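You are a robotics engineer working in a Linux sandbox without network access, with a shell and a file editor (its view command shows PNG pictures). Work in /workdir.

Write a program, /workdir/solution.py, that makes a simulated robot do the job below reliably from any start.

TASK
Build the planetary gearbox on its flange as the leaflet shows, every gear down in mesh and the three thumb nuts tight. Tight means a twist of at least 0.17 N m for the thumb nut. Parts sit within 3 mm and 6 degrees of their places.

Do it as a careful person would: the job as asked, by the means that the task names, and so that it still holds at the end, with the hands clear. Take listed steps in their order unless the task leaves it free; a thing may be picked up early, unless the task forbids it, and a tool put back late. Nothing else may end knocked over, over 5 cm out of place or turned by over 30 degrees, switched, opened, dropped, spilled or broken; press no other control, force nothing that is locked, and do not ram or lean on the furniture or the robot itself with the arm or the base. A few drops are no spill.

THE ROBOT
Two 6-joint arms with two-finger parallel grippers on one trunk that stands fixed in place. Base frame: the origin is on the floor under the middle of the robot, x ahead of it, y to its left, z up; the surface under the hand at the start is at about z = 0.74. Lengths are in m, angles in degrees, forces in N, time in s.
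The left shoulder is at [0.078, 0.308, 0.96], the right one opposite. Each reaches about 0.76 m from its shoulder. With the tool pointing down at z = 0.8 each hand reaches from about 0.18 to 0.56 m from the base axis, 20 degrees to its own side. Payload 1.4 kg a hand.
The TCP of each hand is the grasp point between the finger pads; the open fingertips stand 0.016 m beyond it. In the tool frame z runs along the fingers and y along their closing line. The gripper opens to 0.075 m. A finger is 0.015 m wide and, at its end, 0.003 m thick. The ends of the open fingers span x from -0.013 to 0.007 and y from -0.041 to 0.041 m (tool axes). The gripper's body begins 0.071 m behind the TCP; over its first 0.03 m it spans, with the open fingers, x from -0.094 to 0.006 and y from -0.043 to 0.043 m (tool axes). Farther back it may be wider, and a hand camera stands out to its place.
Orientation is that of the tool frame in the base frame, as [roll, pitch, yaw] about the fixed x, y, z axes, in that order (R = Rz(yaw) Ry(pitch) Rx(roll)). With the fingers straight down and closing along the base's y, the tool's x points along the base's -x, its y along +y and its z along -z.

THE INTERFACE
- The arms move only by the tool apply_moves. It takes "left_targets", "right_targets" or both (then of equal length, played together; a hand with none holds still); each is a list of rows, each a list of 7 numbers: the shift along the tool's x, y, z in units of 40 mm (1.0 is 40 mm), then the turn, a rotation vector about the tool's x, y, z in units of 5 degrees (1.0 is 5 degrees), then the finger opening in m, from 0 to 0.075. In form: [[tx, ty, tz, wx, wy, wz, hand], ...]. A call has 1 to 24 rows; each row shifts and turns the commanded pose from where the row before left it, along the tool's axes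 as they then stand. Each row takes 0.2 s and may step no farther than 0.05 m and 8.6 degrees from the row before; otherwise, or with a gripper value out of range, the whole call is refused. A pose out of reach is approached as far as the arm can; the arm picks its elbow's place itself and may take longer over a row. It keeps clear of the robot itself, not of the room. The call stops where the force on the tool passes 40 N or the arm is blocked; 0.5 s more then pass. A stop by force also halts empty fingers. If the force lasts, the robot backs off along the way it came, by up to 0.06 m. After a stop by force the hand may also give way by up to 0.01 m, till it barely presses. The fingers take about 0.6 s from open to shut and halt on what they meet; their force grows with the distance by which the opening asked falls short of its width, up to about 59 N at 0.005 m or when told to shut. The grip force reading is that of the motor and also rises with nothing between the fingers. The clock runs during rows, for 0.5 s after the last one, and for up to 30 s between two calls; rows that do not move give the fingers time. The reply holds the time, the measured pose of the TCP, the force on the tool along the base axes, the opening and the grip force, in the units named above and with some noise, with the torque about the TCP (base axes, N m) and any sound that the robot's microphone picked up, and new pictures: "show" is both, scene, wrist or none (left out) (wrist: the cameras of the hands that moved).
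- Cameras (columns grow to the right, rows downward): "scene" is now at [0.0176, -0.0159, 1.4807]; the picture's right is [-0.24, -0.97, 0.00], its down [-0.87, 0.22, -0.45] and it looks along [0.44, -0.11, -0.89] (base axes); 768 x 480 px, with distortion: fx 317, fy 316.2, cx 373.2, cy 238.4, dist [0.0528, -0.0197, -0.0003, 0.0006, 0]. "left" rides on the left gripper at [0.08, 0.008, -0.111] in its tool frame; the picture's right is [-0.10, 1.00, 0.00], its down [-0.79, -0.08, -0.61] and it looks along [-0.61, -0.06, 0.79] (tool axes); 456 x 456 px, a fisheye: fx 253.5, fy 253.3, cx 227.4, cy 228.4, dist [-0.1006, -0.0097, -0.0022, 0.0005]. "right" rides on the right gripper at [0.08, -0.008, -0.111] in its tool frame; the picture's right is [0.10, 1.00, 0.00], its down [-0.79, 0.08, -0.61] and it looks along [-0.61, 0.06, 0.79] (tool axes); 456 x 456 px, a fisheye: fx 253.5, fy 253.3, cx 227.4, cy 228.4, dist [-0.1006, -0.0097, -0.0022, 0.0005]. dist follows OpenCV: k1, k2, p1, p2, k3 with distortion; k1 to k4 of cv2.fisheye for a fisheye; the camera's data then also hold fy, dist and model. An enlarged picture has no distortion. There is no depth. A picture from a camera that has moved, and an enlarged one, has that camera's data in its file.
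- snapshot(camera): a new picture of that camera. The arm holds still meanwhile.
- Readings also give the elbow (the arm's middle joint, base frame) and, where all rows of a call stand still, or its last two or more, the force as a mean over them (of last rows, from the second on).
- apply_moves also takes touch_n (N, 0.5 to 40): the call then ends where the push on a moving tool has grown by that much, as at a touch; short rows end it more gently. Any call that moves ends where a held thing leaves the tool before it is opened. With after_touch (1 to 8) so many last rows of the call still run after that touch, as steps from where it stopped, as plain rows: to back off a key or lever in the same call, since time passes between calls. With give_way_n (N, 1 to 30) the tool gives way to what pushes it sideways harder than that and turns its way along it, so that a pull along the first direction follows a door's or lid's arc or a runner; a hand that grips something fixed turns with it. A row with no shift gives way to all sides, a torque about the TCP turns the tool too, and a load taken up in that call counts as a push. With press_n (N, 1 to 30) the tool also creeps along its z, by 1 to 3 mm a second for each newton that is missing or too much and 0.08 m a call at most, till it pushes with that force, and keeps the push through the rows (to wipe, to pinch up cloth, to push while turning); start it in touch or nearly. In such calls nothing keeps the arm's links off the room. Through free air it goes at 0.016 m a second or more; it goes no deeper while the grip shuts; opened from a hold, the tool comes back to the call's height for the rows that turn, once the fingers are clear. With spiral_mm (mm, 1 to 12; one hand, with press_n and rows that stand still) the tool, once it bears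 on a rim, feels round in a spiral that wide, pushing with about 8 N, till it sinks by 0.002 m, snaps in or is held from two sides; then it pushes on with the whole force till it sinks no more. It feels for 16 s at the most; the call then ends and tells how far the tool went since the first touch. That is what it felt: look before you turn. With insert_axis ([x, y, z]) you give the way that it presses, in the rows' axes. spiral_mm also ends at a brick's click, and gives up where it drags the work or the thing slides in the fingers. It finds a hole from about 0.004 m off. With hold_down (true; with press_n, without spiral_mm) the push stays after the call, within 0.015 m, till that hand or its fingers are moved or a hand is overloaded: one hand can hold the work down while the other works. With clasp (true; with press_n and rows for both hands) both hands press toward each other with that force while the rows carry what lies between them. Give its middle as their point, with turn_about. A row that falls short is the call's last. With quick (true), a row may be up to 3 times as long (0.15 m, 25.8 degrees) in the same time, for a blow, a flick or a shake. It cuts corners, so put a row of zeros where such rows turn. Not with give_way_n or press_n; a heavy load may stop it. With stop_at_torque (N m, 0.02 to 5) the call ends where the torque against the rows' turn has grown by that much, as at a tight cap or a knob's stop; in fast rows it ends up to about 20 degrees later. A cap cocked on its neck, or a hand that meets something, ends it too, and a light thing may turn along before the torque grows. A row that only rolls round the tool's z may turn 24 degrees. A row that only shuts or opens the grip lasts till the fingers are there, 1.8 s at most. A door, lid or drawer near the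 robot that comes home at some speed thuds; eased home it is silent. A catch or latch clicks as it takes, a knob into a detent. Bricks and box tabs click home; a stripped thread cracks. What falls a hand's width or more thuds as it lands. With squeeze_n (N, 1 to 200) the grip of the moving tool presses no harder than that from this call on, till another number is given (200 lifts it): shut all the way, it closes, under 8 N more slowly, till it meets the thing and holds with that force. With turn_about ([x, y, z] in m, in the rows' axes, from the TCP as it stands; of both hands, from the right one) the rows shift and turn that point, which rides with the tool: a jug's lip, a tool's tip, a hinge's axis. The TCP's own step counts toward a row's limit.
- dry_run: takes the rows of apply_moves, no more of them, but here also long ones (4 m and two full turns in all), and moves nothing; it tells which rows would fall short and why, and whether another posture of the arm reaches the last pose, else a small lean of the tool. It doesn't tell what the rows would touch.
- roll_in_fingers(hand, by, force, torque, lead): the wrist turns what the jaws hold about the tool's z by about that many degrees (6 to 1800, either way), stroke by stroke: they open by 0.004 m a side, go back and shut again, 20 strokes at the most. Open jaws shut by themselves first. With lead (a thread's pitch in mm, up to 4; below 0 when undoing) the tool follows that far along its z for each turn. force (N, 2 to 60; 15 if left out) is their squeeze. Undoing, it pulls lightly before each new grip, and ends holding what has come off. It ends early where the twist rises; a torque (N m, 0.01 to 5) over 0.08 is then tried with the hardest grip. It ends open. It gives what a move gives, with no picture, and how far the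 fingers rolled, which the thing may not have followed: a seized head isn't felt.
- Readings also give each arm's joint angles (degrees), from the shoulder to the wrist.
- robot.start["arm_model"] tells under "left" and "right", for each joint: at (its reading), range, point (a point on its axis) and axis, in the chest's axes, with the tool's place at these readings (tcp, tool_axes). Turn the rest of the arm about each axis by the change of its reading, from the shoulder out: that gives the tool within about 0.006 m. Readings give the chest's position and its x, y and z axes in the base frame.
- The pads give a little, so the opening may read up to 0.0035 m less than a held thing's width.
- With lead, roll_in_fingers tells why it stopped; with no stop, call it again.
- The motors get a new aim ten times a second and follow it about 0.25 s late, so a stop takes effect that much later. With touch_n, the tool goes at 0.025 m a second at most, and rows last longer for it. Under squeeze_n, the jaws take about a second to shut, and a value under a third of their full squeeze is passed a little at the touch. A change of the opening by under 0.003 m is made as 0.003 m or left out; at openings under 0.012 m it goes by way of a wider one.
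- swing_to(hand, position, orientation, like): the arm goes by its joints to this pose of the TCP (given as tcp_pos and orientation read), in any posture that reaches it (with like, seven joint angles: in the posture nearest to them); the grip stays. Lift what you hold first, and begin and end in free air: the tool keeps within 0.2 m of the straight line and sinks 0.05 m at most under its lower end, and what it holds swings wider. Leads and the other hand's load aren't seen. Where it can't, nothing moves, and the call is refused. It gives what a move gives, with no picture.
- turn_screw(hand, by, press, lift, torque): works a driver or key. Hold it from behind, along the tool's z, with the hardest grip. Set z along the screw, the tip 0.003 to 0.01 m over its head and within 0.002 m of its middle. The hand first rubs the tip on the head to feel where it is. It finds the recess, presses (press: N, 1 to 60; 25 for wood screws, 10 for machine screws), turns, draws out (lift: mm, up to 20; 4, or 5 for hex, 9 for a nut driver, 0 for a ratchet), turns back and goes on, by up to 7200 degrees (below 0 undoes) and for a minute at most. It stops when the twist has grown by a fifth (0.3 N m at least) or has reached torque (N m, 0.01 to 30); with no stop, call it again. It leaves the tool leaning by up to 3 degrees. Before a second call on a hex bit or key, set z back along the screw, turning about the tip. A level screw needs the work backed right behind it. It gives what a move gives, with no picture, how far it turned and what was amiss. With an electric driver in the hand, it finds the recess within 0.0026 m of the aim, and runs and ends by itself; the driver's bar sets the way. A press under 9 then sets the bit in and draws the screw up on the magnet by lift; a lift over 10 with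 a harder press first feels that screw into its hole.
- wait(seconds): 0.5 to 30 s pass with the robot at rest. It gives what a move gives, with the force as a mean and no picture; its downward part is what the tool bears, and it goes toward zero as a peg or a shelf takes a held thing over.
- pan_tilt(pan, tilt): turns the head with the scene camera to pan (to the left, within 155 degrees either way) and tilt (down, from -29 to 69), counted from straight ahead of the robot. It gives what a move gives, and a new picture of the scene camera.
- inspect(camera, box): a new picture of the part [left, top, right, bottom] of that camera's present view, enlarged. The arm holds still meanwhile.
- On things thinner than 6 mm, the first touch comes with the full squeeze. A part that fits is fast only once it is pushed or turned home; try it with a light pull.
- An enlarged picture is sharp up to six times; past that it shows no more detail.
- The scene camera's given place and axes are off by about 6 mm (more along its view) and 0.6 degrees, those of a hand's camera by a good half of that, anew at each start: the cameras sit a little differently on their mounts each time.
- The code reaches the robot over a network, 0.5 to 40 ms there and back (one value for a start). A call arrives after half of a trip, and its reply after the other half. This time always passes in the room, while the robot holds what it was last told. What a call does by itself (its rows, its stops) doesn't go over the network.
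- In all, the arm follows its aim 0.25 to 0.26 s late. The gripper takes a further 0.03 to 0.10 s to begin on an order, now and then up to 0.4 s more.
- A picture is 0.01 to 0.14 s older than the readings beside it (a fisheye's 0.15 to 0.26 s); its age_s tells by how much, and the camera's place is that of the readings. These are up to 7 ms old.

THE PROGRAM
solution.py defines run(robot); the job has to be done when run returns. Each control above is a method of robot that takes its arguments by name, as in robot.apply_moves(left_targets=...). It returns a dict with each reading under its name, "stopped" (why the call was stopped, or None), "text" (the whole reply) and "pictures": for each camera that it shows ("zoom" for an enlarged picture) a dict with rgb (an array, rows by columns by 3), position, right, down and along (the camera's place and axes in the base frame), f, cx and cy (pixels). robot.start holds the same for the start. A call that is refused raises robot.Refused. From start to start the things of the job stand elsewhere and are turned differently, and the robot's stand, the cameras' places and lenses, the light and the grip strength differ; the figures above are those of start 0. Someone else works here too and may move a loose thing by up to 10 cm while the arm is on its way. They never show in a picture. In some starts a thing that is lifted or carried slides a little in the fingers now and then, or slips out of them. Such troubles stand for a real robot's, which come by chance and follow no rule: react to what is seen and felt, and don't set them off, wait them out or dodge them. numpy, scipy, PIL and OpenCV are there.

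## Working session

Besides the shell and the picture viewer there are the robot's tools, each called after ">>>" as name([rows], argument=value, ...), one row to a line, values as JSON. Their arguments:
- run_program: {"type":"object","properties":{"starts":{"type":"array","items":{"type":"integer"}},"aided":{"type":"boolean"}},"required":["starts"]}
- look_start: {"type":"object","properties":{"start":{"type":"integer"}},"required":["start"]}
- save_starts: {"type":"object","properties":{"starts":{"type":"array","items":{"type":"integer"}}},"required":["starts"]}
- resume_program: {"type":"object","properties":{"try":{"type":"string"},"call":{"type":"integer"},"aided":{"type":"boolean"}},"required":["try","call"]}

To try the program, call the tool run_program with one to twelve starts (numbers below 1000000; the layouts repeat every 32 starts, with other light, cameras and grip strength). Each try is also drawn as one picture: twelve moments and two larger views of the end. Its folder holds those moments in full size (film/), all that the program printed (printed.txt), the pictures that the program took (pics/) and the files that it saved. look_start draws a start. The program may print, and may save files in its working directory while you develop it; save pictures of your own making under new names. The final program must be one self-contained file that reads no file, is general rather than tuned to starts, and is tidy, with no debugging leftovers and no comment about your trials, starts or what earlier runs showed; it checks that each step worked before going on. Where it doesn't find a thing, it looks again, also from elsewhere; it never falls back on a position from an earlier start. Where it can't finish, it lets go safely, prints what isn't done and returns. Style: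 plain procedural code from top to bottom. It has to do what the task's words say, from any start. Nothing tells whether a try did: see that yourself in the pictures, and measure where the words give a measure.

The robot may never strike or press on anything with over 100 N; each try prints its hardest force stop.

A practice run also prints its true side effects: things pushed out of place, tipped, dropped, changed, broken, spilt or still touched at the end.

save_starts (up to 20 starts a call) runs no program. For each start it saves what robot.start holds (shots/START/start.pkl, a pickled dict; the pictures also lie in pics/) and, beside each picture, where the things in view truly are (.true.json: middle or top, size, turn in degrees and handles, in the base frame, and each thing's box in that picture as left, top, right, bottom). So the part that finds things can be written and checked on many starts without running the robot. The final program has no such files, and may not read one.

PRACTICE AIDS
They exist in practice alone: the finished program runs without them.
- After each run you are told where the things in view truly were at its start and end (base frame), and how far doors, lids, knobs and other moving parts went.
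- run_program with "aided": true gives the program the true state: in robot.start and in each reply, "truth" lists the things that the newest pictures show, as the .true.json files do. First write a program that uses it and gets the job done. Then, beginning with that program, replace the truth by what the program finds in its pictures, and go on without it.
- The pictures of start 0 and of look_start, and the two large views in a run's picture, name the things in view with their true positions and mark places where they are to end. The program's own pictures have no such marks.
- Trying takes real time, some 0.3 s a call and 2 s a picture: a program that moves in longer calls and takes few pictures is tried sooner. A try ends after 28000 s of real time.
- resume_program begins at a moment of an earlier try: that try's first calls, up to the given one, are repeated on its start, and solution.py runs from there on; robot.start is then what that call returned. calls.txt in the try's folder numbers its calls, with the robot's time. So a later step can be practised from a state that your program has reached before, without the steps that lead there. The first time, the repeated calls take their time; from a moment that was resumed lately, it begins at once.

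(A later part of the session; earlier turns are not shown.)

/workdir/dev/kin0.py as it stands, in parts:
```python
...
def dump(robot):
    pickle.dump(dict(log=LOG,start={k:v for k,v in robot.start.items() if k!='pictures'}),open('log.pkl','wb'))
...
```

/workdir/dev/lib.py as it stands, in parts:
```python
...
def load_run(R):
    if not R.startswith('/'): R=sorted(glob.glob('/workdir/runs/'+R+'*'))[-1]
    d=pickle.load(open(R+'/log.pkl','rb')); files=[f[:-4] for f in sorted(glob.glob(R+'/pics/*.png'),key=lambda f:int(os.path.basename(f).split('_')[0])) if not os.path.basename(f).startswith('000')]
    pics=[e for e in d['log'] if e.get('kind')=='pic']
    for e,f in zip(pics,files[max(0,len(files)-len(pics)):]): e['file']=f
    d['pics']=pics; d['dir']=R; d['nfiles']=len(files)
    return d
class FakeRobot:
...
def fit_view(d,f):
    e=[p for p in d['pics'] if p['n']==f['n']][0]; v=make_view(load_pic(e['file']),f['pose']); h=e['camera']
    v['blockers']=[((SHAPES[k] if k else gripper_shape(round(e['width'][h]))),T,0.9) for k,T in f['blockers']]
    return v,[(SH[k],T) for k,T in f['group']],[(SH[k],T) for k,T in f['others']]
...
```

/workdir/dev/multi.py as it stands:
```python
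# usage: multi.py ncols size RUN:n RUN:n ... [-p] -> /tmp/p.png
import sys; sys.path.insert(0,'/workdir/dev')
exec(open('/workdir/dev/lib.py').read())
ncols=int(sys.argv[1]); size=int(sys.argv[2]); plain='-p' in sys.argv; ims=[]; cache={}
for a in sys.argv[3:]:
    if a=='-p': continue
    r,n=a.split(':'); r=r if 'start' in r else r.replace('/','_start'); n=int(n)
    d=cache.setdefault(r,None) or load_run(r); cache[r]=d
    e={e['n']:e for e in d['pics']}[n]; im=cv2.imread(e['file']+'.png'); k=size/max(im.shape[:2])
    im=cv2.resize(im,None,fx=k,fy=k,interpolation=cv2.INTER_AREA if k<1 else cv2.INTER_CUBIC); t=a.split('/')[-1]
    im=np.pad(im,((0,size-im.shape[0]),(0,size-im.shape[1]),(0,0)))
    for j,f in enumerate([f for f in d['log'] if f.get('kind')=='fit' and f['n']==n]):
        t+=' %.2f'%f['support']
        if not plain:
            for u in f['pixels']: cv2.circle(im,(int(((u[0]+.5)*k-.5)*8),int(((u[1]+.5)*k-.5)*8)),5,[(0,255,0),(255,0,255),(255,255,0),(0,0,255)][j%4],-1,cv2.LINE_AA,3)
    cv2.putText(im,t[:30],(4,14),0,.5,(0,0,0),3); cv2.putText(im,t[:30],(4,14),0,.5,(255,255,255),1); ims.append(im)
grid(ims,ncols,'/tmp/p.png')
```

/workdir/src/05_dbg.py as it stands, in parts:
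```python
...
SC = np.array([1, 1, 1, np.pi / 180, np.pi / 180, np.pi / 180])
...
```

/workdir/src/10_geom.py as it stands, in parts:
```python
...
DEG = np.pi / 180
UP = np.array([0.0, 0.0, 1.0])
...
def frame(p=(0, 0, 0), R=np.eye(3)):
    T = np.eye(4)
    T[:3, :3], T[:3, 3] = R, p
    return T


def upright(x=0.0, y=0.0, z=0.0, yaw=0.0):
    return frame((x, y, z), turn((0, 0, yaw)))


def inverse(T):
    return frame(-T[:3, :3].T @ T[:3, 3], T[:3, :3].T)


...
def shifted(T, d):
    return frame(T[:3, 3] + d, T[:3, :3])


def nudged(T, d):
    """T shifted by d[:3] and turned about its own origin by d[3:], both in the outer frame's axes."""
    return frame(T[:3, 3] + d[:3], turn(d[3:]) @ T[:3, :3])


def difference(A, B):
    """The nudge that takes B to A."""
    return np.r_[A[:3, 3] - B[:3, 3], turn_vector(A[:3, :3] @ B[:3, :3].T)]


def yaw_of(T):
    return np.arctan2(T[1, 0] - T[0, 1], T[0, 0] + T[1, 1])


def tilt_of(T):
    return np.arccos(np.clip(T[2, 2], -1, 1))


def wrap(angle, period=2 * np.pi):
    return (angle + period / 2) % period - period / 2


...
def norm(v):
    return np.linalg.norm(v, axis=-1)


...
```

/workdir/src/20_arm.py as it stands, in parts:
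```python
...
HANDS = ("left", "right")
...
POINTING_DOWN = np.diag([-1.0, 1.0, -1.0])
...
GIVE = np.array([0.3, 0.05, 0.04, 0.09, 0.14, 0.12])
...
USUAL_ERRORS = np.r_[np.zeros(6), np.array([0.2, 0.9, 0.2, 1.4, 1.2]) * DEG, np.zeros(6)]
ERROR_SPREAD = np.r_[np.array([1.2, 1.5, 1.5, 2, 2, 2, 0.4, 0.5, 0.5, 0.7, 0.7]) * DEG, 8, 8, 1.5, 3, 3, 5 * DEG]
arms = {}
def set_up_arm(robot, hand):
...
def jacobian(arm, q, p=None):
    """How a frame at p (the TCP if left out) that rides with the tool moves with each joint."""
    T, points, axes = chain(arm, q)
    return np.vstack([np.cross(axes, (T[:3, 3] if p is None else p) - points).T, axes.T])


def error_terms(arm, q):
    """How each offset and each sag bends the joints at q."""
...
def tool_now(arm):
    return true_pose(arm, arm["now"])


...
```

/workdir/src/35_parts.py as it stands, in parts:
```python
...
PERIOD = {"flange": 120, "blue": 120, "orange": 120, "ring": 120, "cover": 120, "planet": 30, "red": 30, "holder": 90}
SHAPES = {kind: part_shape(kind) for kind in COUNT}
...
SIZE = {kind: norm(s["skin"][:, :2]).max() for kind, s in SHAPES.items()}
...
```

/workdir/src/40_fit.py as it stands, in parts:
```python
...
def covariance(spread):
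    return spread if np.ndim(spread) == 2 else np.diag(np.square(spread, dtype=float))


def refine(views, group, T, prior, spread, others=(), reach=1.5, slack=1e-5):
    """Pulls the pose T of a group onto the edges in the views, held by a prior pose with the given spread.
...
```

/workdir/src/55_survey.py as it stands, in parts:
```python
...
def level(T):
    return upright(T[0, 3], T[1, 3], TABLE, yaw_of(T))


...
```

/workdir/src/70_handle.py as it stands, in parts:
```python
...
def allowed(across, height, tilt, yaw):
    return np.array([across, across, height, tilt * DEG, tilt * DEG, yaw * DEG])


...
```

View /tmp/p.png

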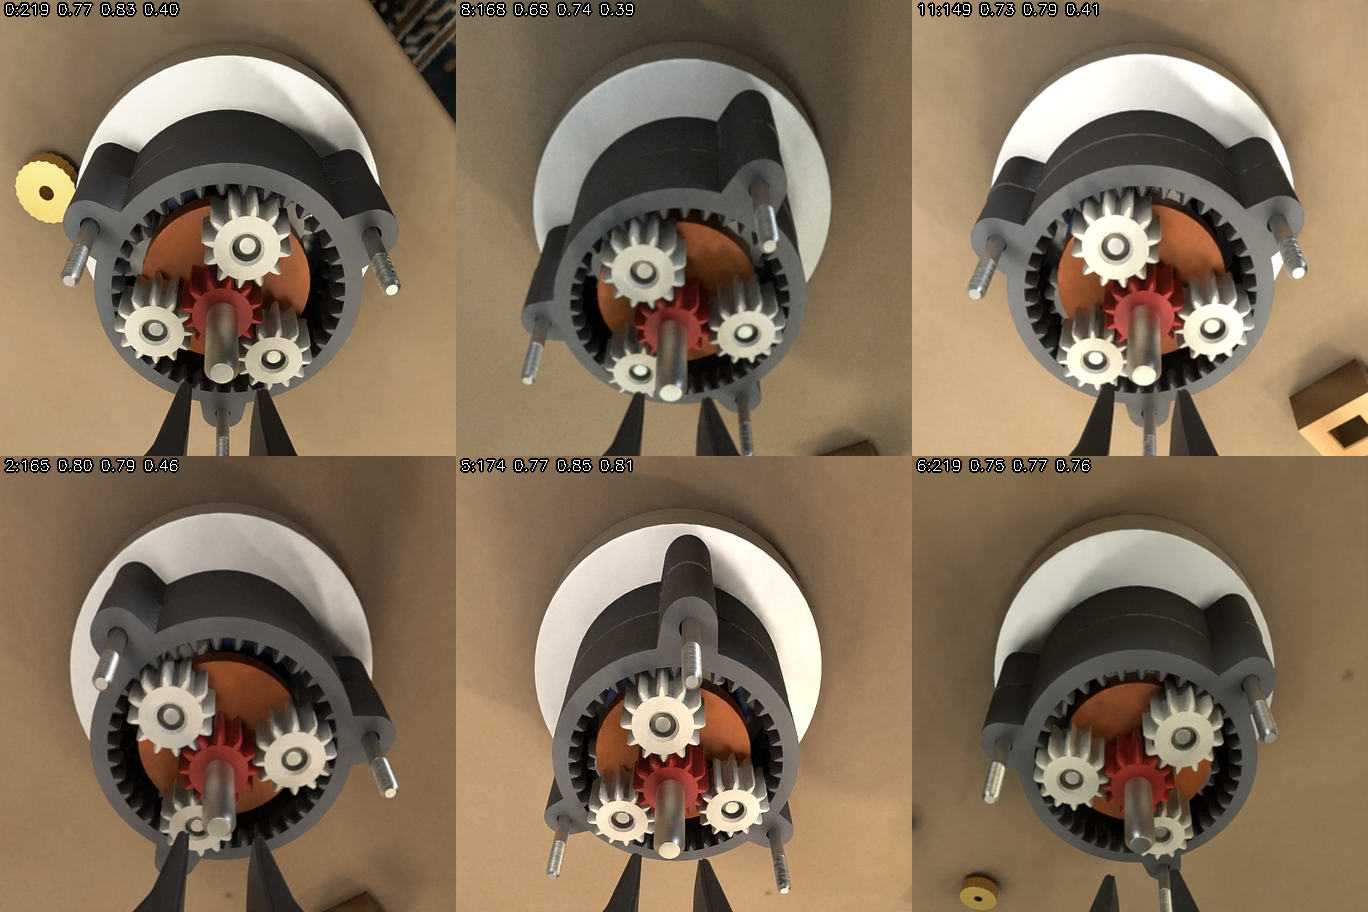

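```bash
cd /workdir && f(){ grep -B$3 -A$4 -E "$2" runs/023_start$1/log.txt | grep -v -E '   left|survey|CHECKP' | cut -c1-165; echo; }; f 3 'held thing' 8 0; f 4 'held thing' 6 0; f 6 'held thing' 5 0; f 10 'held thing' 5 0; for s in 0 3 4 6 10; do echo == $s; grep -B4 -E 'did not close' runs/023_start$s/log.txt | grep -E 'grip|SHIFT|BUILD|locate'| cut -c1-150; done
```

```text
 893.7 p152 hold planet sup 0.63 change [ 0.13  0.05 -0.07 -0.01 -0.18  0.2 ] tilt 1.01
 893.7 p153 locate right flange sup 0.71 miss [-0.53  0.6   0.45  0.1   0.04  0.14] surprise 1.27 radius 4.13
 893.7 p153    carrier 0.86 [-0.14 -0.07  0.04  0.05 -0.13  0.1 ]
 893.7 p153    settled 0 [ 0.28 -0.25  0.01 -0.09  0.19 -0.47]
 896.6 p153    dipped 0.08 [-0.45  0.02 16.1   0.03 -0.16  0.48]
 898.4 p153    lower left 7.10 stuck 0 [-1.27 -0.6  -0.1   0.14 -0.04] F [-0.74 -1.16  2.33]
 900.1 p153    lower left 2.35 stuck 0 [-0.34  0.09 -0.    0.07 -0.14] F [0.02 0.63 3.1 ]
 901.6 p153 STOP/SOUND right stopped in row 5 (right hand): the held thing left the tool; the commanded pose is now the measured one []

1493.3 p287 locate left nut sup 0.51 miss [ 0.03 -0.29  0.11 -0.01 -0.01 -0.  ] surprise 0.12 radius 8.00
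1496.6 p287    settled 0 [-0.46 -1.49  0.21 -0.12  0.04 -0.25]
1498.2 p287 grip nut width 22.20 squeeze 50.40 [ 0.76  1.63 -0.18  0.11 -0.06  0.26]
1501.2 p288 hold nut sup 0.54 change [ 0.16 -0.07  0.24 -0.15 -0.39 -0.  ] tilt 0.35
1502.1 p288    travel left 135 0 spare 2.08 rows 14 [373.73 139.59 879.21]
1504.5 p288 STOP/SOUND left stopped in row 8 (left hand): the held thing left the tool; the commanded pose is now the measured one [('heard', 'thud')]

 338.1 p60     settled 3 [ 0.28 -0.33 -1.48  0.09 -0.25 -0.18]
 339.6 p60  grip ring width 8.70 squeeze 59.90 [-0.08  0.42  1.57 -0.1   0.23  0.2 ]
 342.7 p61  hold ring sup 0.93 change [-0.1   0.26 -0.22  0.23  0.09 -0.04] tilt 0.32
 343.5 p61     travel left 135 0 spare 6.61 rows 14 [363.81 133.09 906.74]
 346.4 p61  STOP/SOUND left stopped in row 9 (left hand): the held thing left the tool; the commanded pose is now the measured one [('heard', 'thud')]
--
 938.2 p180    settled 1 [ 0.64 -0.36 -1.57 -0.27 -0.22  0.25]
 939.7 p180 grip planet width 23.70 squeeze 60.20 [-0.43  0.11  1.91  0.24  0.12 -0.25]
 942.8 p181 hold planet sup 0.70 change [ 1.63 -1.51 -1.88 -0.89  1.8   0.78] tilt 2.69
 943.8 p181    travel right 75 0 spare 2.00 rows 21 [269.96 -22.3  786.69]
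 945.9 p181 STOP/SOUND right stopped in row 7 (right hand): the held thing left the tool; the commanded pose is now the measured one []

 861.9 p143    travel right 0 0 spare 2.00 rows 2 [373.82  -5.87 793.77]
 864.4 p144 locate right ring sup 0.86 miss [-1.17  1.56  0.28  0.14  0.05  0.13] surprise 3.29 radius 8.00
 874.1 p144    settled 4 [-0.55 -0.26 -1.38 -0.69 -0.23 -0.16]
 875.6 p144 grip ring width 8.80 squeeze 60.00 [ 0.64 -0.41  1.86  0.55  0.35  0.16]
 878.2 p144 STOP/SOUND right stopped in row 8 (right hand): the held thing left the tool; the commanded pose is now the measured one []

== 0
 826.6 p150 locate left planet sup 0.67 miss [-1.07 -1.39 -0.19 -0.    0.03  0.1 ] surprise 2.67 radius 35.00
 831.2 p150 grip planet width 0.00 squeeze 43.70 [ 7.38  1.2   9.46  0.08 -1.65  0.31]
== 3
 774.5 p123 locate right planet sup 0.74 miss [-1.76  1.5  -0.16 -0.01  0.03  0.07] surprise 4.16 radius 35.00
 782.4 p123 grip planet width 0.00 squeeze 45.90 [ 1.5   0.49  9.2   0.54 -0.69  0.23]
 831.2 p139 locate right planet sup 0.65 miss [ 0.67  0.56 -0.04 -0.02  0.01  0.01] surprise 0.93 radius 8.00
 837.1 p139 grip planet width 0.00 squeeze 38.50 [ 0.19  0.34  2.75  0.03 -0.33  0.  ]
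== 4
1221.4 p220 locate right nut sup 0.45 miss [-0.94  1.82 -0.06 -0.    0.01  0.  ] surprise 2.05 radius 35.00
1229.2 p220 grip nut width 0.00 squeeze 39.00 [-1.04 -0.77  2.21  0.4   0.21  0.79]
1257.8 p231 locate right nut sup 0.45 miss [-2.68 -2.23  0.03  0.   -0.01  0.  ] surprise 6.26 radius 35.00
1264.4 p231 grip nut width 0.00 squeeze 38.60 [-1.39  0.02  2.03 -0.03  0.09  0.69]
1293.9 p242 locate right nut sup 0.49 miss [-1.32  0.22 -0.21 -0.01  0.02  0.  ] surprise 0.97 radius 35.00
1299.9 p242 grip nut width 0.00 squeeze 38.80 [ 0.31 -0.73  1.16  0.12 -0.25 -0.12]
1329.8 p252 locate right nut sup 0.43 miss [-6.78 -1.68  0.18 -0.01 -0.03  0.  ] surprise 29.86 radius 35.00
1335.8 p252 grip nut width 0.00 squeeze 38.60 [-0.81 -1.14  0.5  -0.2   0.19  0.4 ]
1366.5 p263 locate right nut sup 0.48 miss [-3.91 -4.96 -0.04  0.    0.01  0.  ] surprise 19.56 radius 35.00
1372.3 p263 grip nut width 0.00 squeeze 38.20 [ 2.31 -1.22  2.77  0.18 -0.29 -0.14]
1404.0 p273 locate right nut sup 0.49 miss [-2.02 -3.1  -0.3  -0.    0.03  0.  ] surprise 6.71 radius 35.00
1410.7 p273 grip nut width 0.00 squeeze 38.30 [-1.03 -0.31  1.08 -0.37  0.44 -0.37]
== 6
 764.3 p138 locate right planet sup 0.69 miss [-1.08  0.8  -0.15 -0.    0.02  0.14] surprise 1.59 radius 35.00
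 770.2 p138 grip planet width 0.00 squeeze 44.90 [ 1.42  0.02  3.72  0.5  -0.54 -0.08]
 796.2 p147 locate right planet sup 0.56 miss [-0.5   1.47 -0.04 -0.    0.01 -0.16] surprise 1.99 radius 8.00
 803.2 p147 grip planet width 0.00 squeeze 45.50 [-0.27 -1.36  2.32  0.34 -0.16 -0.13]
 829.5 p156 locate right planet sup 0.56 miss [-1.2   2.65  0.06 -0.   -0.   -0.11] surprise 6.70 radius 8.00
 841.8 p156 grip planet width 0.00 squeeze 44.00 [ 0.34 -0.72  2.66  0.14 -0.26 -0.25]
== 10
1529.1 p237 locate right nut sup 0.66 miss [ 0.04 -0.01 -0.81 -0.01  0.12  0.  ] surprise 0.83 radius 8.00
1535.7 p237 grip nut width 0.00 squeeze 45.70 [-1.62 -0.85  1.98  0.29  0.7   0.81]
```

```bash
cd /workdir && f(){ grep -B$3 -m1 -E "$2" runs/023_start$1/log.txt | grep -v -E '   left|survey|CHECKP' | cut -c1-165; echo; }; f 0 'did not close' 15; f 3 'did not close' 14; f 4 'did not close' 14; f 6 'did not close' 14; f 10 'did not close' 12; python3 dev/multi.py 4 340 023/0:148 023/0:150 023/3:121 023/3:123 023/3:139 023/4:218 023/4:220 023/6:136 023/6:138 023/6:147 023/10:236 023/10:237
```

```text
 814.3 p147 locate left flange sup 0.60 miss [ 1.39 -0.82  0.26 -0.13 -0.04 -0.32] surprise 8.81 radius 4.00
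 814.3 p147    carrier 0.86 [ 0.22 -0.21 -0.02 -0.09  0.03  0.6 ]
 814.3 p147 SEATED planet sup 0.82 [-0.05  0.04  0.   -0.56 -0.3   1.19]
 815.7 p147    travel left 135 0 spare 8.31 rows 23 [597.42 396.31 808.24]
 823.0 p148 locate left planet sup 0.58 miss [-5.47  3.78 -0.22 -0.    0.04 -2.58] surprise 3.20 radius 14.00
 823.0 p148 BUILD 9 planet left [599.21 399.47] lean 16.00 twist -16.93
 823.9 p148    travel left 0 0 spare 2.00 rows 3 [594.37 398.75 785.24]
 826.6 p149 locate left planet sup 0.54 miss [-0.75 -1.31 -0.28 -0.01  0.05  0.06] surprise 1.81 radius 8.00
 826.6 p150 locate left planet sup 0.67 miss [-1.07 -1.39 -0.19 -0.    0.03  0.1 ] surprise 2.67 radius 35.00
 829.6 p150    settled 0 [-0.67 -0.55  0.1  -0.01  0.08 -0.25]
 831.2 p150 grip planet width 0.00 squeeze 43.70 [ 7.38  1.2   9.46  0.08 -1.65  0.31]
 832.7 p150 SETBACK the fingers did not close on the planet ['run', 'do_next_piece', 'build_next', 'take', 'close_on']

 764.0 p120    carrier 0.83 [ 0.14 -0.14  0.08  0.09 -0.14  0.49]
 764.0 p120 SEATED planet sup 0.82 [-0.08 -0.11  0.13  0.24 -0.85  0.71]
 765.5 p120    travel right 135 0 spare 14.88 rows 17 [ 558.26 -229.77  808.24]
 771.1 p121 locate right planet sup 0.61 miss [-2.09 -2.71 -0.21  0.    0.03 -4.63] surprise 1.75 radius 14.00
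 771.1 p121 BUILD 10 planet right [ 561.82 -230.45] lean 16.00 twist -10.22
 772.0 p121    travel right 0 0 spare 2.00 rows 2 [ 556.98 -231.17  785.24]
 774.5 p122 locate right planet sup 0.55 miss [-1.73  1.5   0.05 -0.   -0.01 -0.09] surprise 4.61 radius 8.00
 774.5 p123 locate right planet sup 0.74 miss [-1.76  1.5  -0.16 -0.01  0.03  0.07] surprise 4.16 radius 35.00
 780.8 p123    settled 1 [ 0.12  0.07 -0.86 -0.24  0.1  -0.2 ]
 782.4 p123 grip planet width 0.00 squeeze 45.90 [ 1.5   0.49  9.2   0.54 -0.69  0.23]
 783.9 p123 SETBACK the fingers did not close on the planet ['run', 'do_next_piece', 'build_next', 'take', 'close_on']

1209.1 p216 SEATED nut sup 0.92 [-0.18  0.09 -0.4  -0.26 -0.3   0.  ]
1211.2 p216    travel right 135 0 spare 7.75 rows 19 [ 633.08 -260.96  800.45]
1217.2 p217 locate right nut sup 0.39 miss [-6.94 -2.27  0.03 -0.01 -0.01 -0.  ] surprise 5.04 radius 14.00
1217.2 p218 locate right nut sup 0.46 miss [-6.87 -2.27 -0.11 -0.    0.01  0.  ] surprise 4.85 radius 35.00
1217.2 p218 SHIFT nut right [ 637.69 -259.72] to [330. -26.] lean 28.00
1218.8 p218    travel right 0 0 spare 1.99 rows 3 [ 629.76 -260.41  778.69]
1221.4 p219 locate right nut sup 0.37 miss [-1.01  1.81  0.07 -0.   -0.01  0.  ] surprise 2.16 radius 8.00
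1221.4 p220 locate right nut sup 0.45 miss [-0.94  1.82 -0.06 -0.    0.01  0.  ] surprise 2.05 radius 35.00
1227.7 p220    settled 1 [ 2.01  0.99 -1.53 -0.25 -0.43 -0.73]
1229.2 p220 grip nut width 0.00 squeeze 39.00 [-1.04 -0.77  2.21  0.4   0.21  0.79]
1230.7 p220 SETBACK the fingers did not close on the nut ['run', 'do_next_piece', 'build_next', 'shift_thing', 'take', 'close_on']

 753.5 p134    carrier 0.79 [ 0.4  -0.12  0.19  0.07  0.05 -1.05]
 753.5 p134 SEATED planet sup 0.82 [-0.03 -0.12  0.82  0.76 -0.39 -2.36]
 755.2 p134    travel right 75 0 spare 0.63 rows 17 [ 543.13 -330.03  808.24]
 760.7 p135 locate right planet sup 0.55 miss [-2.86 -0.55 -0.11 -0.01  0.02 -0.88] surprise 0.65 radius 14.00
 760.7 p136 locate right planet sup 0.71 miss [-2.92 -0.6  -0.2  -0.    0.03 -1.28] surprise 0.75 radius 35.00
 760.7 p136 BUILD 9 planet right [ 546.28 -330.21] lean 16.00 twist 33.83
 761.8 p136    travel right 0 0 spare 2.00 rows 2 [ 541.39 -330.07  785.24]
 764.3 p137 locate right planet sup 0.53 miss [-0.92  0.82 -0.07  0.    0.02 -0.3 ] surprise 1.60 radius 8.00
 764.3 p138 locate right planet sup 0.69 miss [-1.08  0.8  -0.15 -0.    0.02  0.14] surprise 1.59 radius 35.00
 768.7 p138    settled 1 [-0.52 -0.34 -0.78 -0.53  0.27  0.07]
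 770.2 p138 grip planet width 0.00 squeeze 44.90 [ 1.42  0.02  3.72  0.5  -0.54 -0.08]
 771.7 p138 SETBACK the fingers did not close on the planet ['run', 'do_next_piece', 'build_next', 'take', 'close_on']

1517.8 p235 SEATED nut sup 0.87 [-0.03  0.23 -0.17 -0.62  0.32  0.  ]
1519.8 p235    travel right 135 0 spare 12.14 rows 16 [ 673.59 -337.    799.16]
1525.3 p236 locate right nut sup 0.65 miss [-2.   -2.72 -0.55 -0.01  0.09  0.  ] surprise 1.24 radius 14.00
1525.3 p236 SHIFT nut right [ 683.37 -340.03] to [ 484. -306.] lean 43.00
1526.7 p236    travel right 0 0 spare 2.00 rows 2 [ 672.13 -339.04  776.16]
1529.1 p237 locate right nut sup 0.66 miss [ 0.04 -0.01 -0.81 -0.01  0.12  0.  ] surprise 0.83 radius 8.00
1534.2 p237    settled 1 [ 1.96  0.67 -1.7  -0.25 -0.77 -0.8 ]
1535.7 p237 grip nut width 0.00 squeeze 45.70 [-1.62 -0.85  1.98  0.29  0.7   0.81]
1537.3 p237 SETBACK the fingers did not close on the nut ['run', 'do_next_piece', 'build_next', 'shift_thing', 'take', 'close_on']
```

View /tmp/p.png

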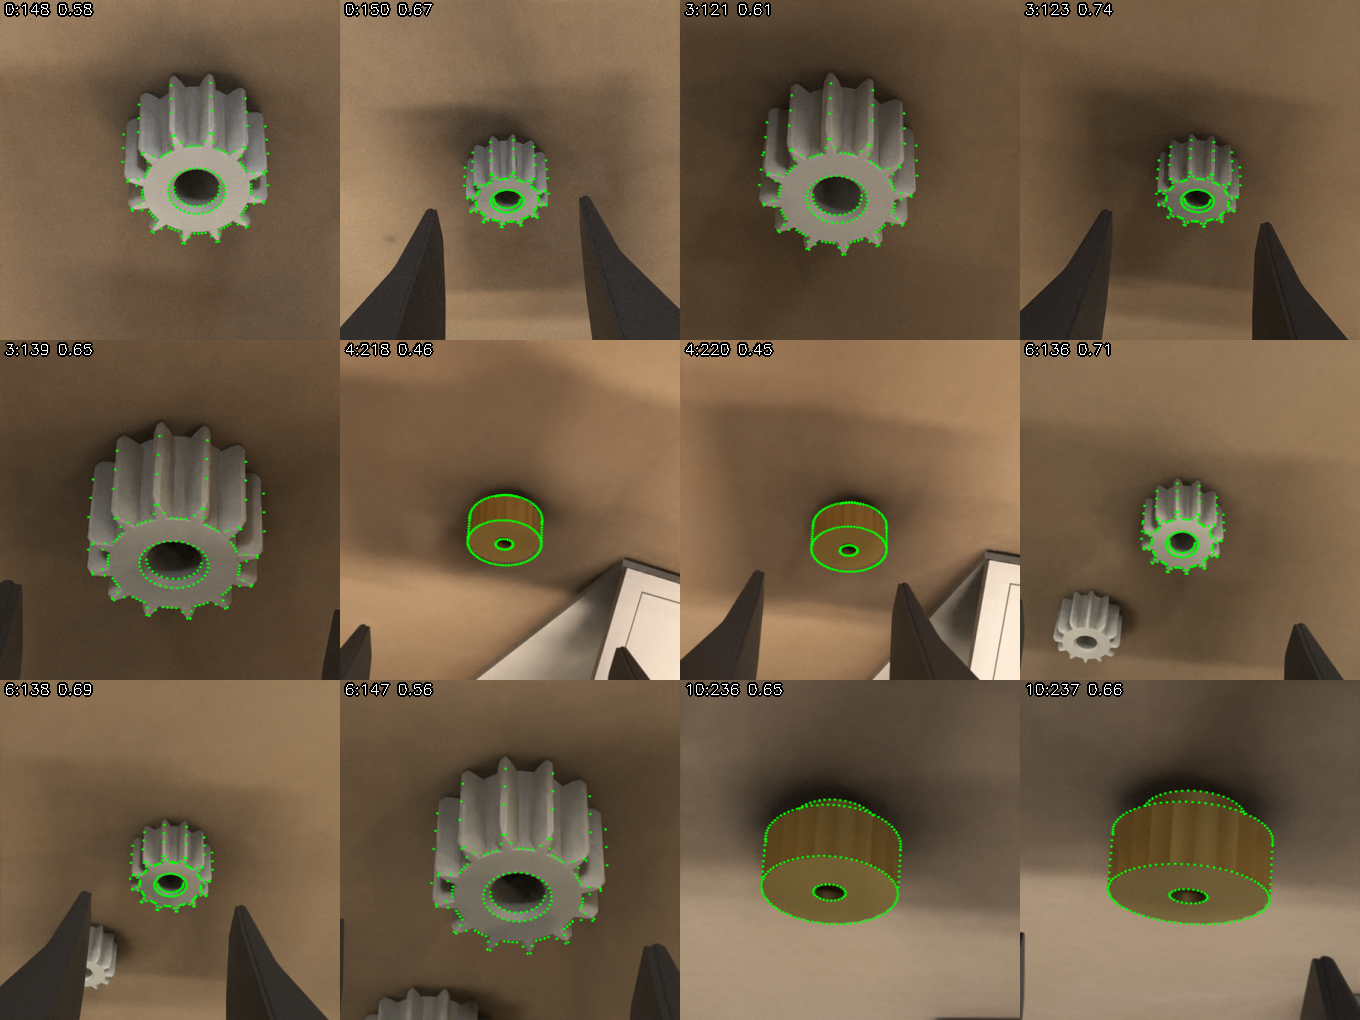

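```bash
cd /workdir && cat dev/lib.py | head -80; cat > dev/zerr.py <<'E'
import sys; sys.path.insert(0,'/workdir/dev')
exec(open('/workdir/dev/lib.py').read())
out=[]
for s in sys.argv[2:]:
    d=load_run('%s_start%s'%(sys.argv[1],s)); pics={e['n']:e for e in d['pics']}
    for f in d['log']:
        if f.get('kind')=='fit' and f['note']=='' and pics[f['n']]['camera']!='scene' and f['group'][0][0] in ('planet','nut','bush','red','orange','blue','ring','cover') and abs(f['T'][2,3]-740)<5 and f['support']>0.3 and len(f['group'])==1 and tilt_of(f['T'])<.1:
            v=fit_view(d,f); v=v[0] if isinstance(v,tuple) else v
            k=f['group'][0][0]; g=[(SHAPES[k],np.eye(4))]; T0=f['T']
            ray=T0[:3,3]+8*UP-v['pose'][:3,3]; best=None
            for dz in (-6,-3,0,3):
                U=shifted(T0,ray*dz/ray[2])
                T,sup,C=refine([v],g,U,U,allowed(8,6,0.7,5),(),1.0)
                if best is None or sup>best[1]: best=(T,sup,C)
            e=pics[f['n']]; h=e['camera']; foot=np.array([60,300 if h=='left' else -300]); tool=e['tool'][h]
            print(s,f['n'],h,k,'r %.0f lean %.0f'%(norm(tool[:2,3]-foot),tilt_of(tool@frame(R=POINTING_DOWN))/DEG),'sup %.2f -> %.2f  z %.1f -> %.1f  sd %.1f'%(f['support'],best[1],T0[2,3]-740,best[0][2,3]-740,np.sqrt(best[2][2,2])))
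E
python3 dev/zerr.py 023 3 4 6 | awk 'NR%2==0'
```

```text
import glob,json,pickle,sys,os
for _f in sorted(glob.glob('/workdir/src/*.py')): exec(compile(open(_f).read(),_f,'exec'))
exec(open('/workdir/dev/plot.py').read())
np.set_printoptions(precision=2,suppress=True,linewidth=200)
def load_pic(path):
    j=json.load(open(path+'.json')); j['rgb']=cv2.imread(path+'.png')[:,:,::-1].copy(); return j
def overlay(view,items,k=2,crop=None,others=()):
    im=cv2.resize(view['image'][:,:,::-1].clip(0,255).astype(np.uint8),None,fx=k,fy=k,interpolation=cv2.INTER_CUBIC); allp=[]
    for n,(g,T) in enumerate(items):
        P,D=visible_edges(view,g,T,others)
        if not len(P): continue
        px=project(view,apply(T,P)); allp.append(px)
        for u in px: cv2.circle(im,(int(((u[0]+.5)*k-.5)*8),int(((u[1]+.5)*k-.5)*8)),7,[(0,255,0),(255,0,255),(255,255,0),(0,0,255)][n%4],-1,cv2.LINE_AA,3)
    if crop and allp:
        a=np.vstack(allp)*k; c=(a.min(0)+a.max(0))/2; w=(a.max(0)-a.min(0)).max()*.58
        im=cv2.warpAffine(im,np.array([[1,0,w-c[0]],[0,1,w-c[1]]])*crop/(2*w),(crop,crop),flags=cv2.INTER_AREA)
    return im
KEY={'gearbox flange':'flange','bronze bush':'bush','blue output carrier':'blue','orange sun carrier':'orange','ring gear':'ring','planet gear':'planet','red sun gear':'red','gearbox cover':'cover','thumb nut':'nut','carrier holder':'holder'}
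I4=np.eye(4)
def load_run(R):
    if not R.startswith('/'): R=sorted(glob.glob('/workdir/runs/'+R+'*'))[-1]
    d=pickle.load(open(R+'/log.pkl','rb')); files=[f[:-4] for f in sorted(glob.glob(R+'/pics/*.png'),key=lambda f:int(os.path.basename(f).split('_')[0])) if not os.path.basename(f).startswith('000')]
    pics=[e for e in d['log'] if e.get('kind')=='pic']
    for e,f in zip(pics,files[max(0,len(files)-len(pics)):]): e['file']=f
    d['pics']=pics; d['dir']=R; d['nfiles']=len(files)
    return d
class FakeRobot:
    def __init__(s,start): s.start=start
def truthT(t): return upright(t['centre'][0]*1000,t['centre'][1]*1000,740,t['yaw']*DEG)
SH=dict(SHAPES); SH[HUB['kind']]=HUB; SH[TIP['kind']]=TIP
def fit_view(d,f):
    e=[p for p in d['pics'] if p['n']==f['n']][0]; v=make_view(load_pic(e['file']),f['pose']); h=e['camera']
    v['blockers']=[((SHAPES[k] if k else gripper_shape(round(e['width'][h]))),T,0.9) for k,T in f['blockers']]
    return v,[(SH[k],T) for k,T in f['group']],[(SH[k],T) for k,T in f['others']]
def fits_of(d,kind=None,note=None):
    cam={p['n']:p['camera'] for p in d['pics']}
    return [f for f in d['log'] if f.get('kind')=='fit' and cam.get(f['n'],'scene')!='scene' and kind in (None,f['group'][0][0]) and note in (None,f['note'])]
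3 25 left cover r 342 lean 0 sup 0.80 -> 0.80  z -0.2 -> -0.2  sd 0.2
3 35 left bush r 491 lean 0 sup 0.82 -> 0.84  z -0.6 -> -0.8  sd 0.3
3 43 left blue r 359 lean 0 sup 0.86 -> 0.87  z -0.0 -> 0.1  sd 0.2
3 51 left ring r 467 lean 8 sup 0.87 -> 0.88  z -0.4 -> -0.5  sd 0.2
3 61 left planet r 243 lean 8 sup 0.70 -> 0.73  z 0.2 -> 0.8  sd 0.7
3 69 left planet r 259 lean 9 sup 0.70 -> 0.74  z 0.2 -> 1.0  sd 0.7
3 77 left planet r 431 lean 8 sup 0.57 -> 0.75  z 0.0 -> 2.6  sd 0.6
3 85 right orange r 334 lean 8 sup 0.82 -> 0.90  z -0.9 -> -1.3  sd 0.2
3 93 right ring r 424 lean 8 sup 0.92 -> 0.93  z -1.6 -> -1.8  sd 0.2
3 101 right planet r 355 lean 16 sup 0.64 -> 0.77  z 0.3 -> 1.8  sd 0.6
3 113 right planet r 361 lean 8 sup 0.71 -> 0.74  z 0.2 -> 0.8  sd 0.6
3 121 right planet r 505 lean 16 sup 0.61 -> 0.72  z -0.2 -> -1.8  sd 0.6
3 123 right planet r 501 lean 16 sup 0.74 -> 0.77  z -0.2 -> -2.6  sd 0.9
3 139 right planet r 519 lean 16 sup 0.65 -> 0.70  z -0.0 -> -0.8  sd 0.5
3 148 right planet r 524 lean 16 sup 0.62 -> 0.68  z -0.5 -> -1.4  sd 0.4
4 24 right cover r 395 lean 0 sup 0.77 -> 0.78  z 1.4 -> 1.7  sd 0.2
4 28 right cover r 387 lean 1 sup 0.62 -> 0.78  z -0.9 -> -2.7  sd 0.3
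4 36 left bush r 279 lean 0 sup 0.84 -> 0.86  z -1.1 -> -1.1  sd 0.2
4 44 left blue r 357 lean 0 sup 0.74 -> 0.85  z -0.3 -> -0.5  sd 0.1
4 52 left ring r 384 lean 8 sup 0.88 -> 0.89  z -1.3 -> -1.4  sd 0.2
4 60 left planet r 332 lean 8 sup 0.67 -> 0.69  z 0.1 -> 0.4  sd 0.5
4 68 left planet r 473 lean 8 sup 0.55 -> 0.79  z 0.1 -> 5.1  sd 0.9
4 77 right planet r 339 lean 16 sup 0.72 -> 0.73  z 0.2 -> 0.5  sd 0.5
4 87 left planet r 501 lean 17 sup 0.70 -> 0.71  z -0.1 -> -0.3  sd 0.5
4 104 right orange r 359 lean 8 sup 0.68 -> 0.85  z -1.0 -> -2.1  sd 0.2
4 118 right ring r 492 lean 16 sup 0.64 -> 0.87  z -0.9 -> -4.3  sd 0.4
4 128 right planet r 345 lean 8 sup 0.75 -> 0.76  z 0.2 -> 0.6  sd 0.6
4 138 right planet r 301 lean 17 sup 0.71 -> 0.73  z 0.2 -> 0.9  sd 0.7
4 156 left planet r 576 lean 29 sup 0.76 -> 0.76  z 0.5 -> 0.8  sd 0.6
4 160 left planet r 413 lean 30 sup 0.80 -> 0.80  z -0.1 -> -0.2  sd 0.5
4 162 left planet r 421 lean 8 sup 0.64 -> 0.66  z 0.0 -> 0.0  sd 0.5
4 170 right red r 280 lean 16 sup 0.67 -> 0.75  z -0.0 -> 0.4  sd 0.6
4 184 right cover r 383 lean 16 sup 0.61 -> 0.82  z -1.0 -> -2.2  sd 0.2
4 198 right nut r 407 lean 8 sup 0.57 -> 0.59  z -0.1 -> -0.4  sd 0.5
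4 208 right nut r 470 lean 16 sup 0.56 -> 0.86  z -0.1 -> -3.8  sd 0.7
4 210 right nut r 466 lean 16 sup 0.51 -> 0.83  z -0.1 -> -4.1  sd 0.6
4 218 right nut r 573 lean 36 sup 0.46 -> 0.86  z -0.1 -> -5.0  sd 0.5
4 220 right nut r 572 lean 28 sup 0.45 -> 0.83  z -0.1 -> -5.0  sd 0.6
4 229 right nut r 582 lean 36 sup 0.48 -> 0.84  z 0.0 -> -4.5  sd 0.6
4 231 right nut r 576 lean 36 sup 0.45 -> 0.82  z 0.0 -> -4.9  sd 0.5
4 240 right nut r 585 lean 43 sup 0.52 -> 0.85  z -0.3 -> -3.5  sd 0.5
4 242 right nut r 585 lean 36 sup 0.49 -> 0.87  z -0.2 -> -3.4  sd 0.4
4 251 right nut r 589 lean 43 sup 0.34 -> 0.71  z -0.0 -> -3.9  sd 0.2
4 260 right nut r 617 lean 36 sup 0.37 -> 0.66  z -0.0 -> -3.0  sd 0.4
4 262 right nut r 614 lean 43 sup 0.34 -> 0.70  z -0.2 -> -4.0  sd 0.2
4 271 right nut r 628 lean 43 sup 0.45 -> 0.71  z -0.4 -> -2.3  sd 0.3
4 273 right nut r 628 lean 43 sup 0.49 -> 0.87  z -0.3 -> -3.4  sd 0.3
4 282 right nut r 646 lean 44 sup 0.66 -> 0.72  z -0.2 -> -0.1  sd 0.2
4 286 left nut r 423 lean 1 sup 0.57 -> 0.59  z 0.0 -> 0.4  sd 0.6
6 24 right cover r 439 lean 10 sup 0.77 -> 0.78  z 1.3 -> 1.4  sd 0.2
6 28 right cover r 316 lean 10 sup 0.75 -> 0.77  z -2.6 -> -2.8  sd 0.2
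6 36 left bush r 342 lean 0 sup 0.86 -> 0.88  z -0.5 -> -0.7  sd 0.2
6 50 left blue r 502 lean 0 sup 0.85 -> 0.85  z -0.9 -> -0.9  sd 0.2
6 60 left ring r 424 lean 8 sup 0.93 -> 0.93  z -0.8 -> -0.9  sd 0.1
6 70 left ring r 441 lean 8 sup 0.92 -> 0.92  z -0.6 -> -0.6  sd 0.2
6 80 left planet r 233 lean 7 sup 0.69 -> 0.72  z 0.3 -> 0.7  sd 0.4
6 88 left planet r 256 lean 8 sup 0.64 -> 0.70  z 0.3 -> 1.0  sd 0.5
6 96 left planet r 374 lean 0 sup 0.74 -> 0.74  z 0.0 -> -0.0  sd 0.5
6 104 right orange r 234 lean 8 sup 0.74 -> 0.86  z 0.2 -> 0.4  sd 0.1
6 118 right ring r 456 lean 8 sup 0.58 -> 0.91  z -1.0 -> -3.1  sd 0.2
6 128 right planet r 380 lean 8 sup 0.71 -> 0.72  z 0.2 -> 0.5  sd 0.5
6 136 right planet r 484 lean 16 sup 0.71 -> 0.77  z -0.2 -> -2.4  sd 1.0
6 138 right planet r 482 lean 16 sup 0.69 -> 0.76  z -0.2 -> -3.7  sd 1.0
6 147 right planet r 490 lean 16 sup 0.56 -> 0.64  z -0.0 -> -2.3  sd 0.5
6 156 right planet r 500 lean 16 sup 0.56 -> 0.63  z 0.1 -> -2.1  sd 0.5
6 165 right planet r 506 lean 15 sup 0.54 -> 0.60  z 0.1 -> -3.2  sd 0.5
6 177 right planet r 538 lean 28 sup 0.54 -> 0.66  z -0.2 -> -4.0  sd 0.7
6 179 right planet r 534 lean 28 sup 0.49 -> 0.66  z -0.2 -> -4.2  sd 0.5
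6 189 right planet r 565 lean 29 sup 0.46 -> 0.73  z -0.1 -> -4.5  sd 0.6
6 191 right planet r 560 lean 28 sup 0.47 -> 0.68  z -0.4 -> -4.4  sd 0.5
6 195 right planet r 352 lean 30 sup 0.52 -> 0.79  z 0.4 -> 2.7  sd 0.5
6 197 left planet r 376 lean 0 sup 0.48 -> 0.75  z 0.0 -> 3.9  sd 0.6
6 199 left planet r 379 lean 0 sup 0.47 -> 0.75  z 0.1 -> 3.3  sd 0.5
6 209 left red r 502 lean 16 sup 0.59 -> 0.82  z 0.2 -> 4.0  sd 0.8
6 211 left red r 503 lean 16 sup 0.72 -> 0.85  z 0.3 -> 3.3  sd 1.0
6 221 right cover r 309 lean 16 sup 0.78 -> 0.80  z -0.9 -> -1.1  sd 0.2
6 235 right nut r 349 lean 8 sup 0.57 -> 0.58  z 0.0 -> 0.9  sd 0.5
6 245 left nut r 494 lean 8 sup 0.36 -> 0.57  z 0.4 -> 3.5  sd 0.4
6 251 right nut r 360 lean 1 sup 0.57 -> 0.63  z -0.2 -> -1.5  sd 0.6
6 255 right nut r 335 lean 1 sup 0.60 -> 0.60  z 0.0 -> 0.5  sd 0.5
6 257 left nut r 418 lean 0 sup 0.46 -> 0.52  z 0.1 -> 2.5  sd 0.5
```

```bash
cd /workdir && cat > dev/meas.py <<'E'
# free fits of all landmark looks -> /tmp/meas_RUN_S.pkl
import sys; sys.path.insert(0,'/workdir/dev')
exec(open('/workdir/dev/lib.py').read())
import re
for s in sys.argv[2:]:
    d=load_run('%s_start%s'%(sys.argv[1],s)); pics={e['n']:e for e in d['pics']}; out=[]
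    ns={int(m.group(1)) for m in re.finditer(r'p(\d+) +locate',open(d['dir']+'/log.txt').read())}; done=set()
    for f in d['log']:
        if f.get('kind')=='fit' and f['n'] in ns and f['n'] not in done and f['note']=='' and f['support']>0.3:
            done.add(f['n']); v,g,o=fit_view(d,f); k=f['group'][0][0]; T0=f['T']
            ray=T0[:3,3]+8*UP-v['pose'][:3,3]; best=None; sp=allowed(20,20,2,20)
            for dz in (-5,0,4) if k!='flange' else (0,):
                U=shifted(T0,ray*dz/ray[2]); T,sup,C=refine([v],g,U,U,sp,o,1.0)
                if best is None or sup>best[1]: best=(T,sup,C)
            if best[1]<0.5: continue
            T,sup,C=refine([v],g,best[0],best[0],sp,o,0.8,0.1/SIZE[k])
            e=pics[f['n']]; h=e['camera']; q=e['q'][h]; now=q-GIVE*(e['aim'][h]-q).clip(-6*DEG,6*DEG)
            out.append(dict(n=f['n'],hand=h,kind=k,now=now,rel=inverse(e['tool'][h])@T,C=C,sup=sup,T=T,mount=e['mount'][h],aim=e['aim'][h],q=q))
    pickle.dump((d['start'],out),open('/tmp/meas_%s.pkl'%s,'wb')); print(s,len(out))
E
(python3 dev/meas.py 023 0 2 4 6 8 10 & python3 dev/meas.py 023 1 3 5 7 9 11; wait)
```

```text
1 87
3 81
5 128
7 127
9 177
11 87
0 112
2 121
4 145
6 144
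8 98
10 148
```

```bash
cd /workdir && cat > dev/replay.py <<'E'
import sys; sys.path.insert(0,'/workdir/dev')
exec(open('/workdir/dev/lib.py').read())
DATA={s:pickle.load(open('/tmp/meas_%d.pkl'%s,'rb')) for s in range(12)}
def replay(sz,st,pn,un=1.0,uz=0.25,verbose=False):
    first,later=[],[]
    for s,(start,out) in DATA.items():
        arms.clear()
        for h in HANDS:
            set_up_arm(FakeRobot(start),h); a=arms[h]; a['e']=np.r_[USUAL_ERRORS[:14],np.zeros(6)]; a['P']=np.diag(np.r_[ERROR_SPREAD[:14],np.ones(6)]**2); a['L']=None; a['cnt']=0
        for m in out:
            a=arms[m['hand']]; a['errors']=a['e']; a['now']=m['now']; T=tool_now(a)@m['rel']; a['cnt']+=1
            new=a['L'] is None or a['kind']!=m['kind'] or norm((a['L']-T)[:2,3])>25 or m['n']-a['n']>7
            if new:
                a['L']=level(T); a['kind']=m['kind']; a['e'][14:]=0; a['P'][14:]=0; a['P'][:,14:]=0; a['P'][14:,14:]=covariance([20,20,sz,st*DEG,st*DEG,20*DEG])
            a['n']=m['n']; L=nudged(a['L'],a['e'][14:])
            if m['kind'] not in PERIOD or 1: T=T@upright(yaw=yaw_of(inverse(T)@L)-wrap(yaw_of(inverse(T)@L),PERIOD.get(m['kind'],0.001)*DEG))
            J=jacobian(a,a['now'],T[:3,3]); H=np.c_[-J@error_terms(a,a['now']),-np.eye(6)[:,:3],np.eye(6)]
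            R=J@np.diag(np.square(np.array([0.1,0.05,0.05,0.08,0.08,0.1])*DEG*un))@J.T+covariance([uz,uz,uz,.1*DEG,.1*DEG,.1*DEG])+m['C']
            S=H@a['P']@H.T+R; miss=difference(T,L)
            if a['cnt']>6: (first if new else later).append(np.r_[miss/SC,np.sqrt(S[2,2]),m['kind']=='flange',s,m['n']])
            if not new and miss@np.linalg.solve(S,miss)>30:
                a['P'][14:,14:]+=covariance([10,10,0,0,0,10*DEG]); S=H@a['P']@H.T+R
            K=a['P']@H.T@np.linalg.inv(S); a['e']=a['e']+K@miss; a['P']=a['P']-K@S@K.T; a['P'][:14,:14]+=covariance(pn*ERROR_SPREAD[:14])
    first,later=np.array(first),np.array(later); f=first[first[:,7]==0]; g=first[first[:,7]==1]
    print('sz %.1f st %.2f pn %.3f un %.1f | parts z rms %.2f max %.1f (sd %.2f) | flange z %.2f max %.1f tilt %.2f | later median abs'%(sz,st,pn,un,f[:,2].std(),np.abs(f[:,2]).max(),f[:,6].mean(),g[:,2].std(),np.abs(g[:,2]).max(),g[:,3:5].std()),np.median(np.abs(later[:,:6]),0))
    return first,later
if __name__=='__main__':
    for args in ((.01,.001,.01),(1,.15,.01),(2,.25,.01),(2,.25,.0),(2,.25,.03),(3,.4,.01),(2,.25,.01,2),(2,.25,.01,4),(2,.25,.003,4,.8)): replay(*args)
E
python3 dev/replay.py
```

```text
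sz 0.0 st 0.00 pn 0.010 un 1.0 | parts z rms 1.89 max 6.1 (sd 1.26) | flange z 0.76 max 2.7 tilt 0.23 | later median abs [0.42 0.5  0.4  0.19 0.13 0.09]
sz 1.0 st 0.15 pn 0.010 un 1.0 | parts z rms 1.78 max 5.6 (sd 1.73) | flange z 0.81 max 2.7 tilt 0.25 | later median abs [0.35 0.44 0.26 0.13 0.1  0.08]
sz 2.0 st 0.25 pn 0.010 un 1.0 | parts z rms 1.78 max 5.2 (sd 2.57) | flange z 0.85 max 2.9 tilt 0.26 | later median abs [0.31 0.41 0.2  0.1  0.09 0.08]
sz 2.0 st 0.25 pn 0.000 un 1.0 | parts z rms 1.79 max 5.1 (sd 2.53) | flange z 0.80 max 2.9 tilt 0.27 | later median abs [0.32 0.42 0.21 0.1  0.09 0.08]
sz 2.0 st 0.25 pn 0.030 un 1.0 | parts z rms 1.80 max 5.4 (sd 2.70) | flange z 0.94 max 3.0 tilt 0.26 | later median abs [0.32 0.42 0.19 0.09 0.08 0.08]
sz 3.0 st 0.40 pn 0.010 un 1.0 | parts z rms 1.80 max 5.3 (sd 3.51) | flange z 0.90 max 3.3 tilt 0.28 | later median abs [0.3  0.39 0.2  0.08 0.08 0.08]
sz 2.0 st 0.25 pn 0.010 un 2.0 | parts z rms 1.77 max 5.1 (sd 2.70) | flange z 0.83 max 3.1 tilt 0.26 | later median abs [0.36 0.47 0.23 0.12 0.09 0.08]
sz 2.0 st 0.25 pn 0.010 un 4.0 | parts z rms 1.79 max 4.8 (sd 3.13) | flange z 0.82 max 3.9 tilt 0.26 | later median abs [0.48 0.62 0.34 0.15 0.11 0.08]
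sz 2.0 st 0.25 pn 0.003 un 4.0 | parts z rms 1.80 max 4.8 (sd 3.20) | flange z 0.79 max 3.5 tilt 0.26 | later median abs [0.5  0.65 0.35 0.16 0.11 0.08]
```

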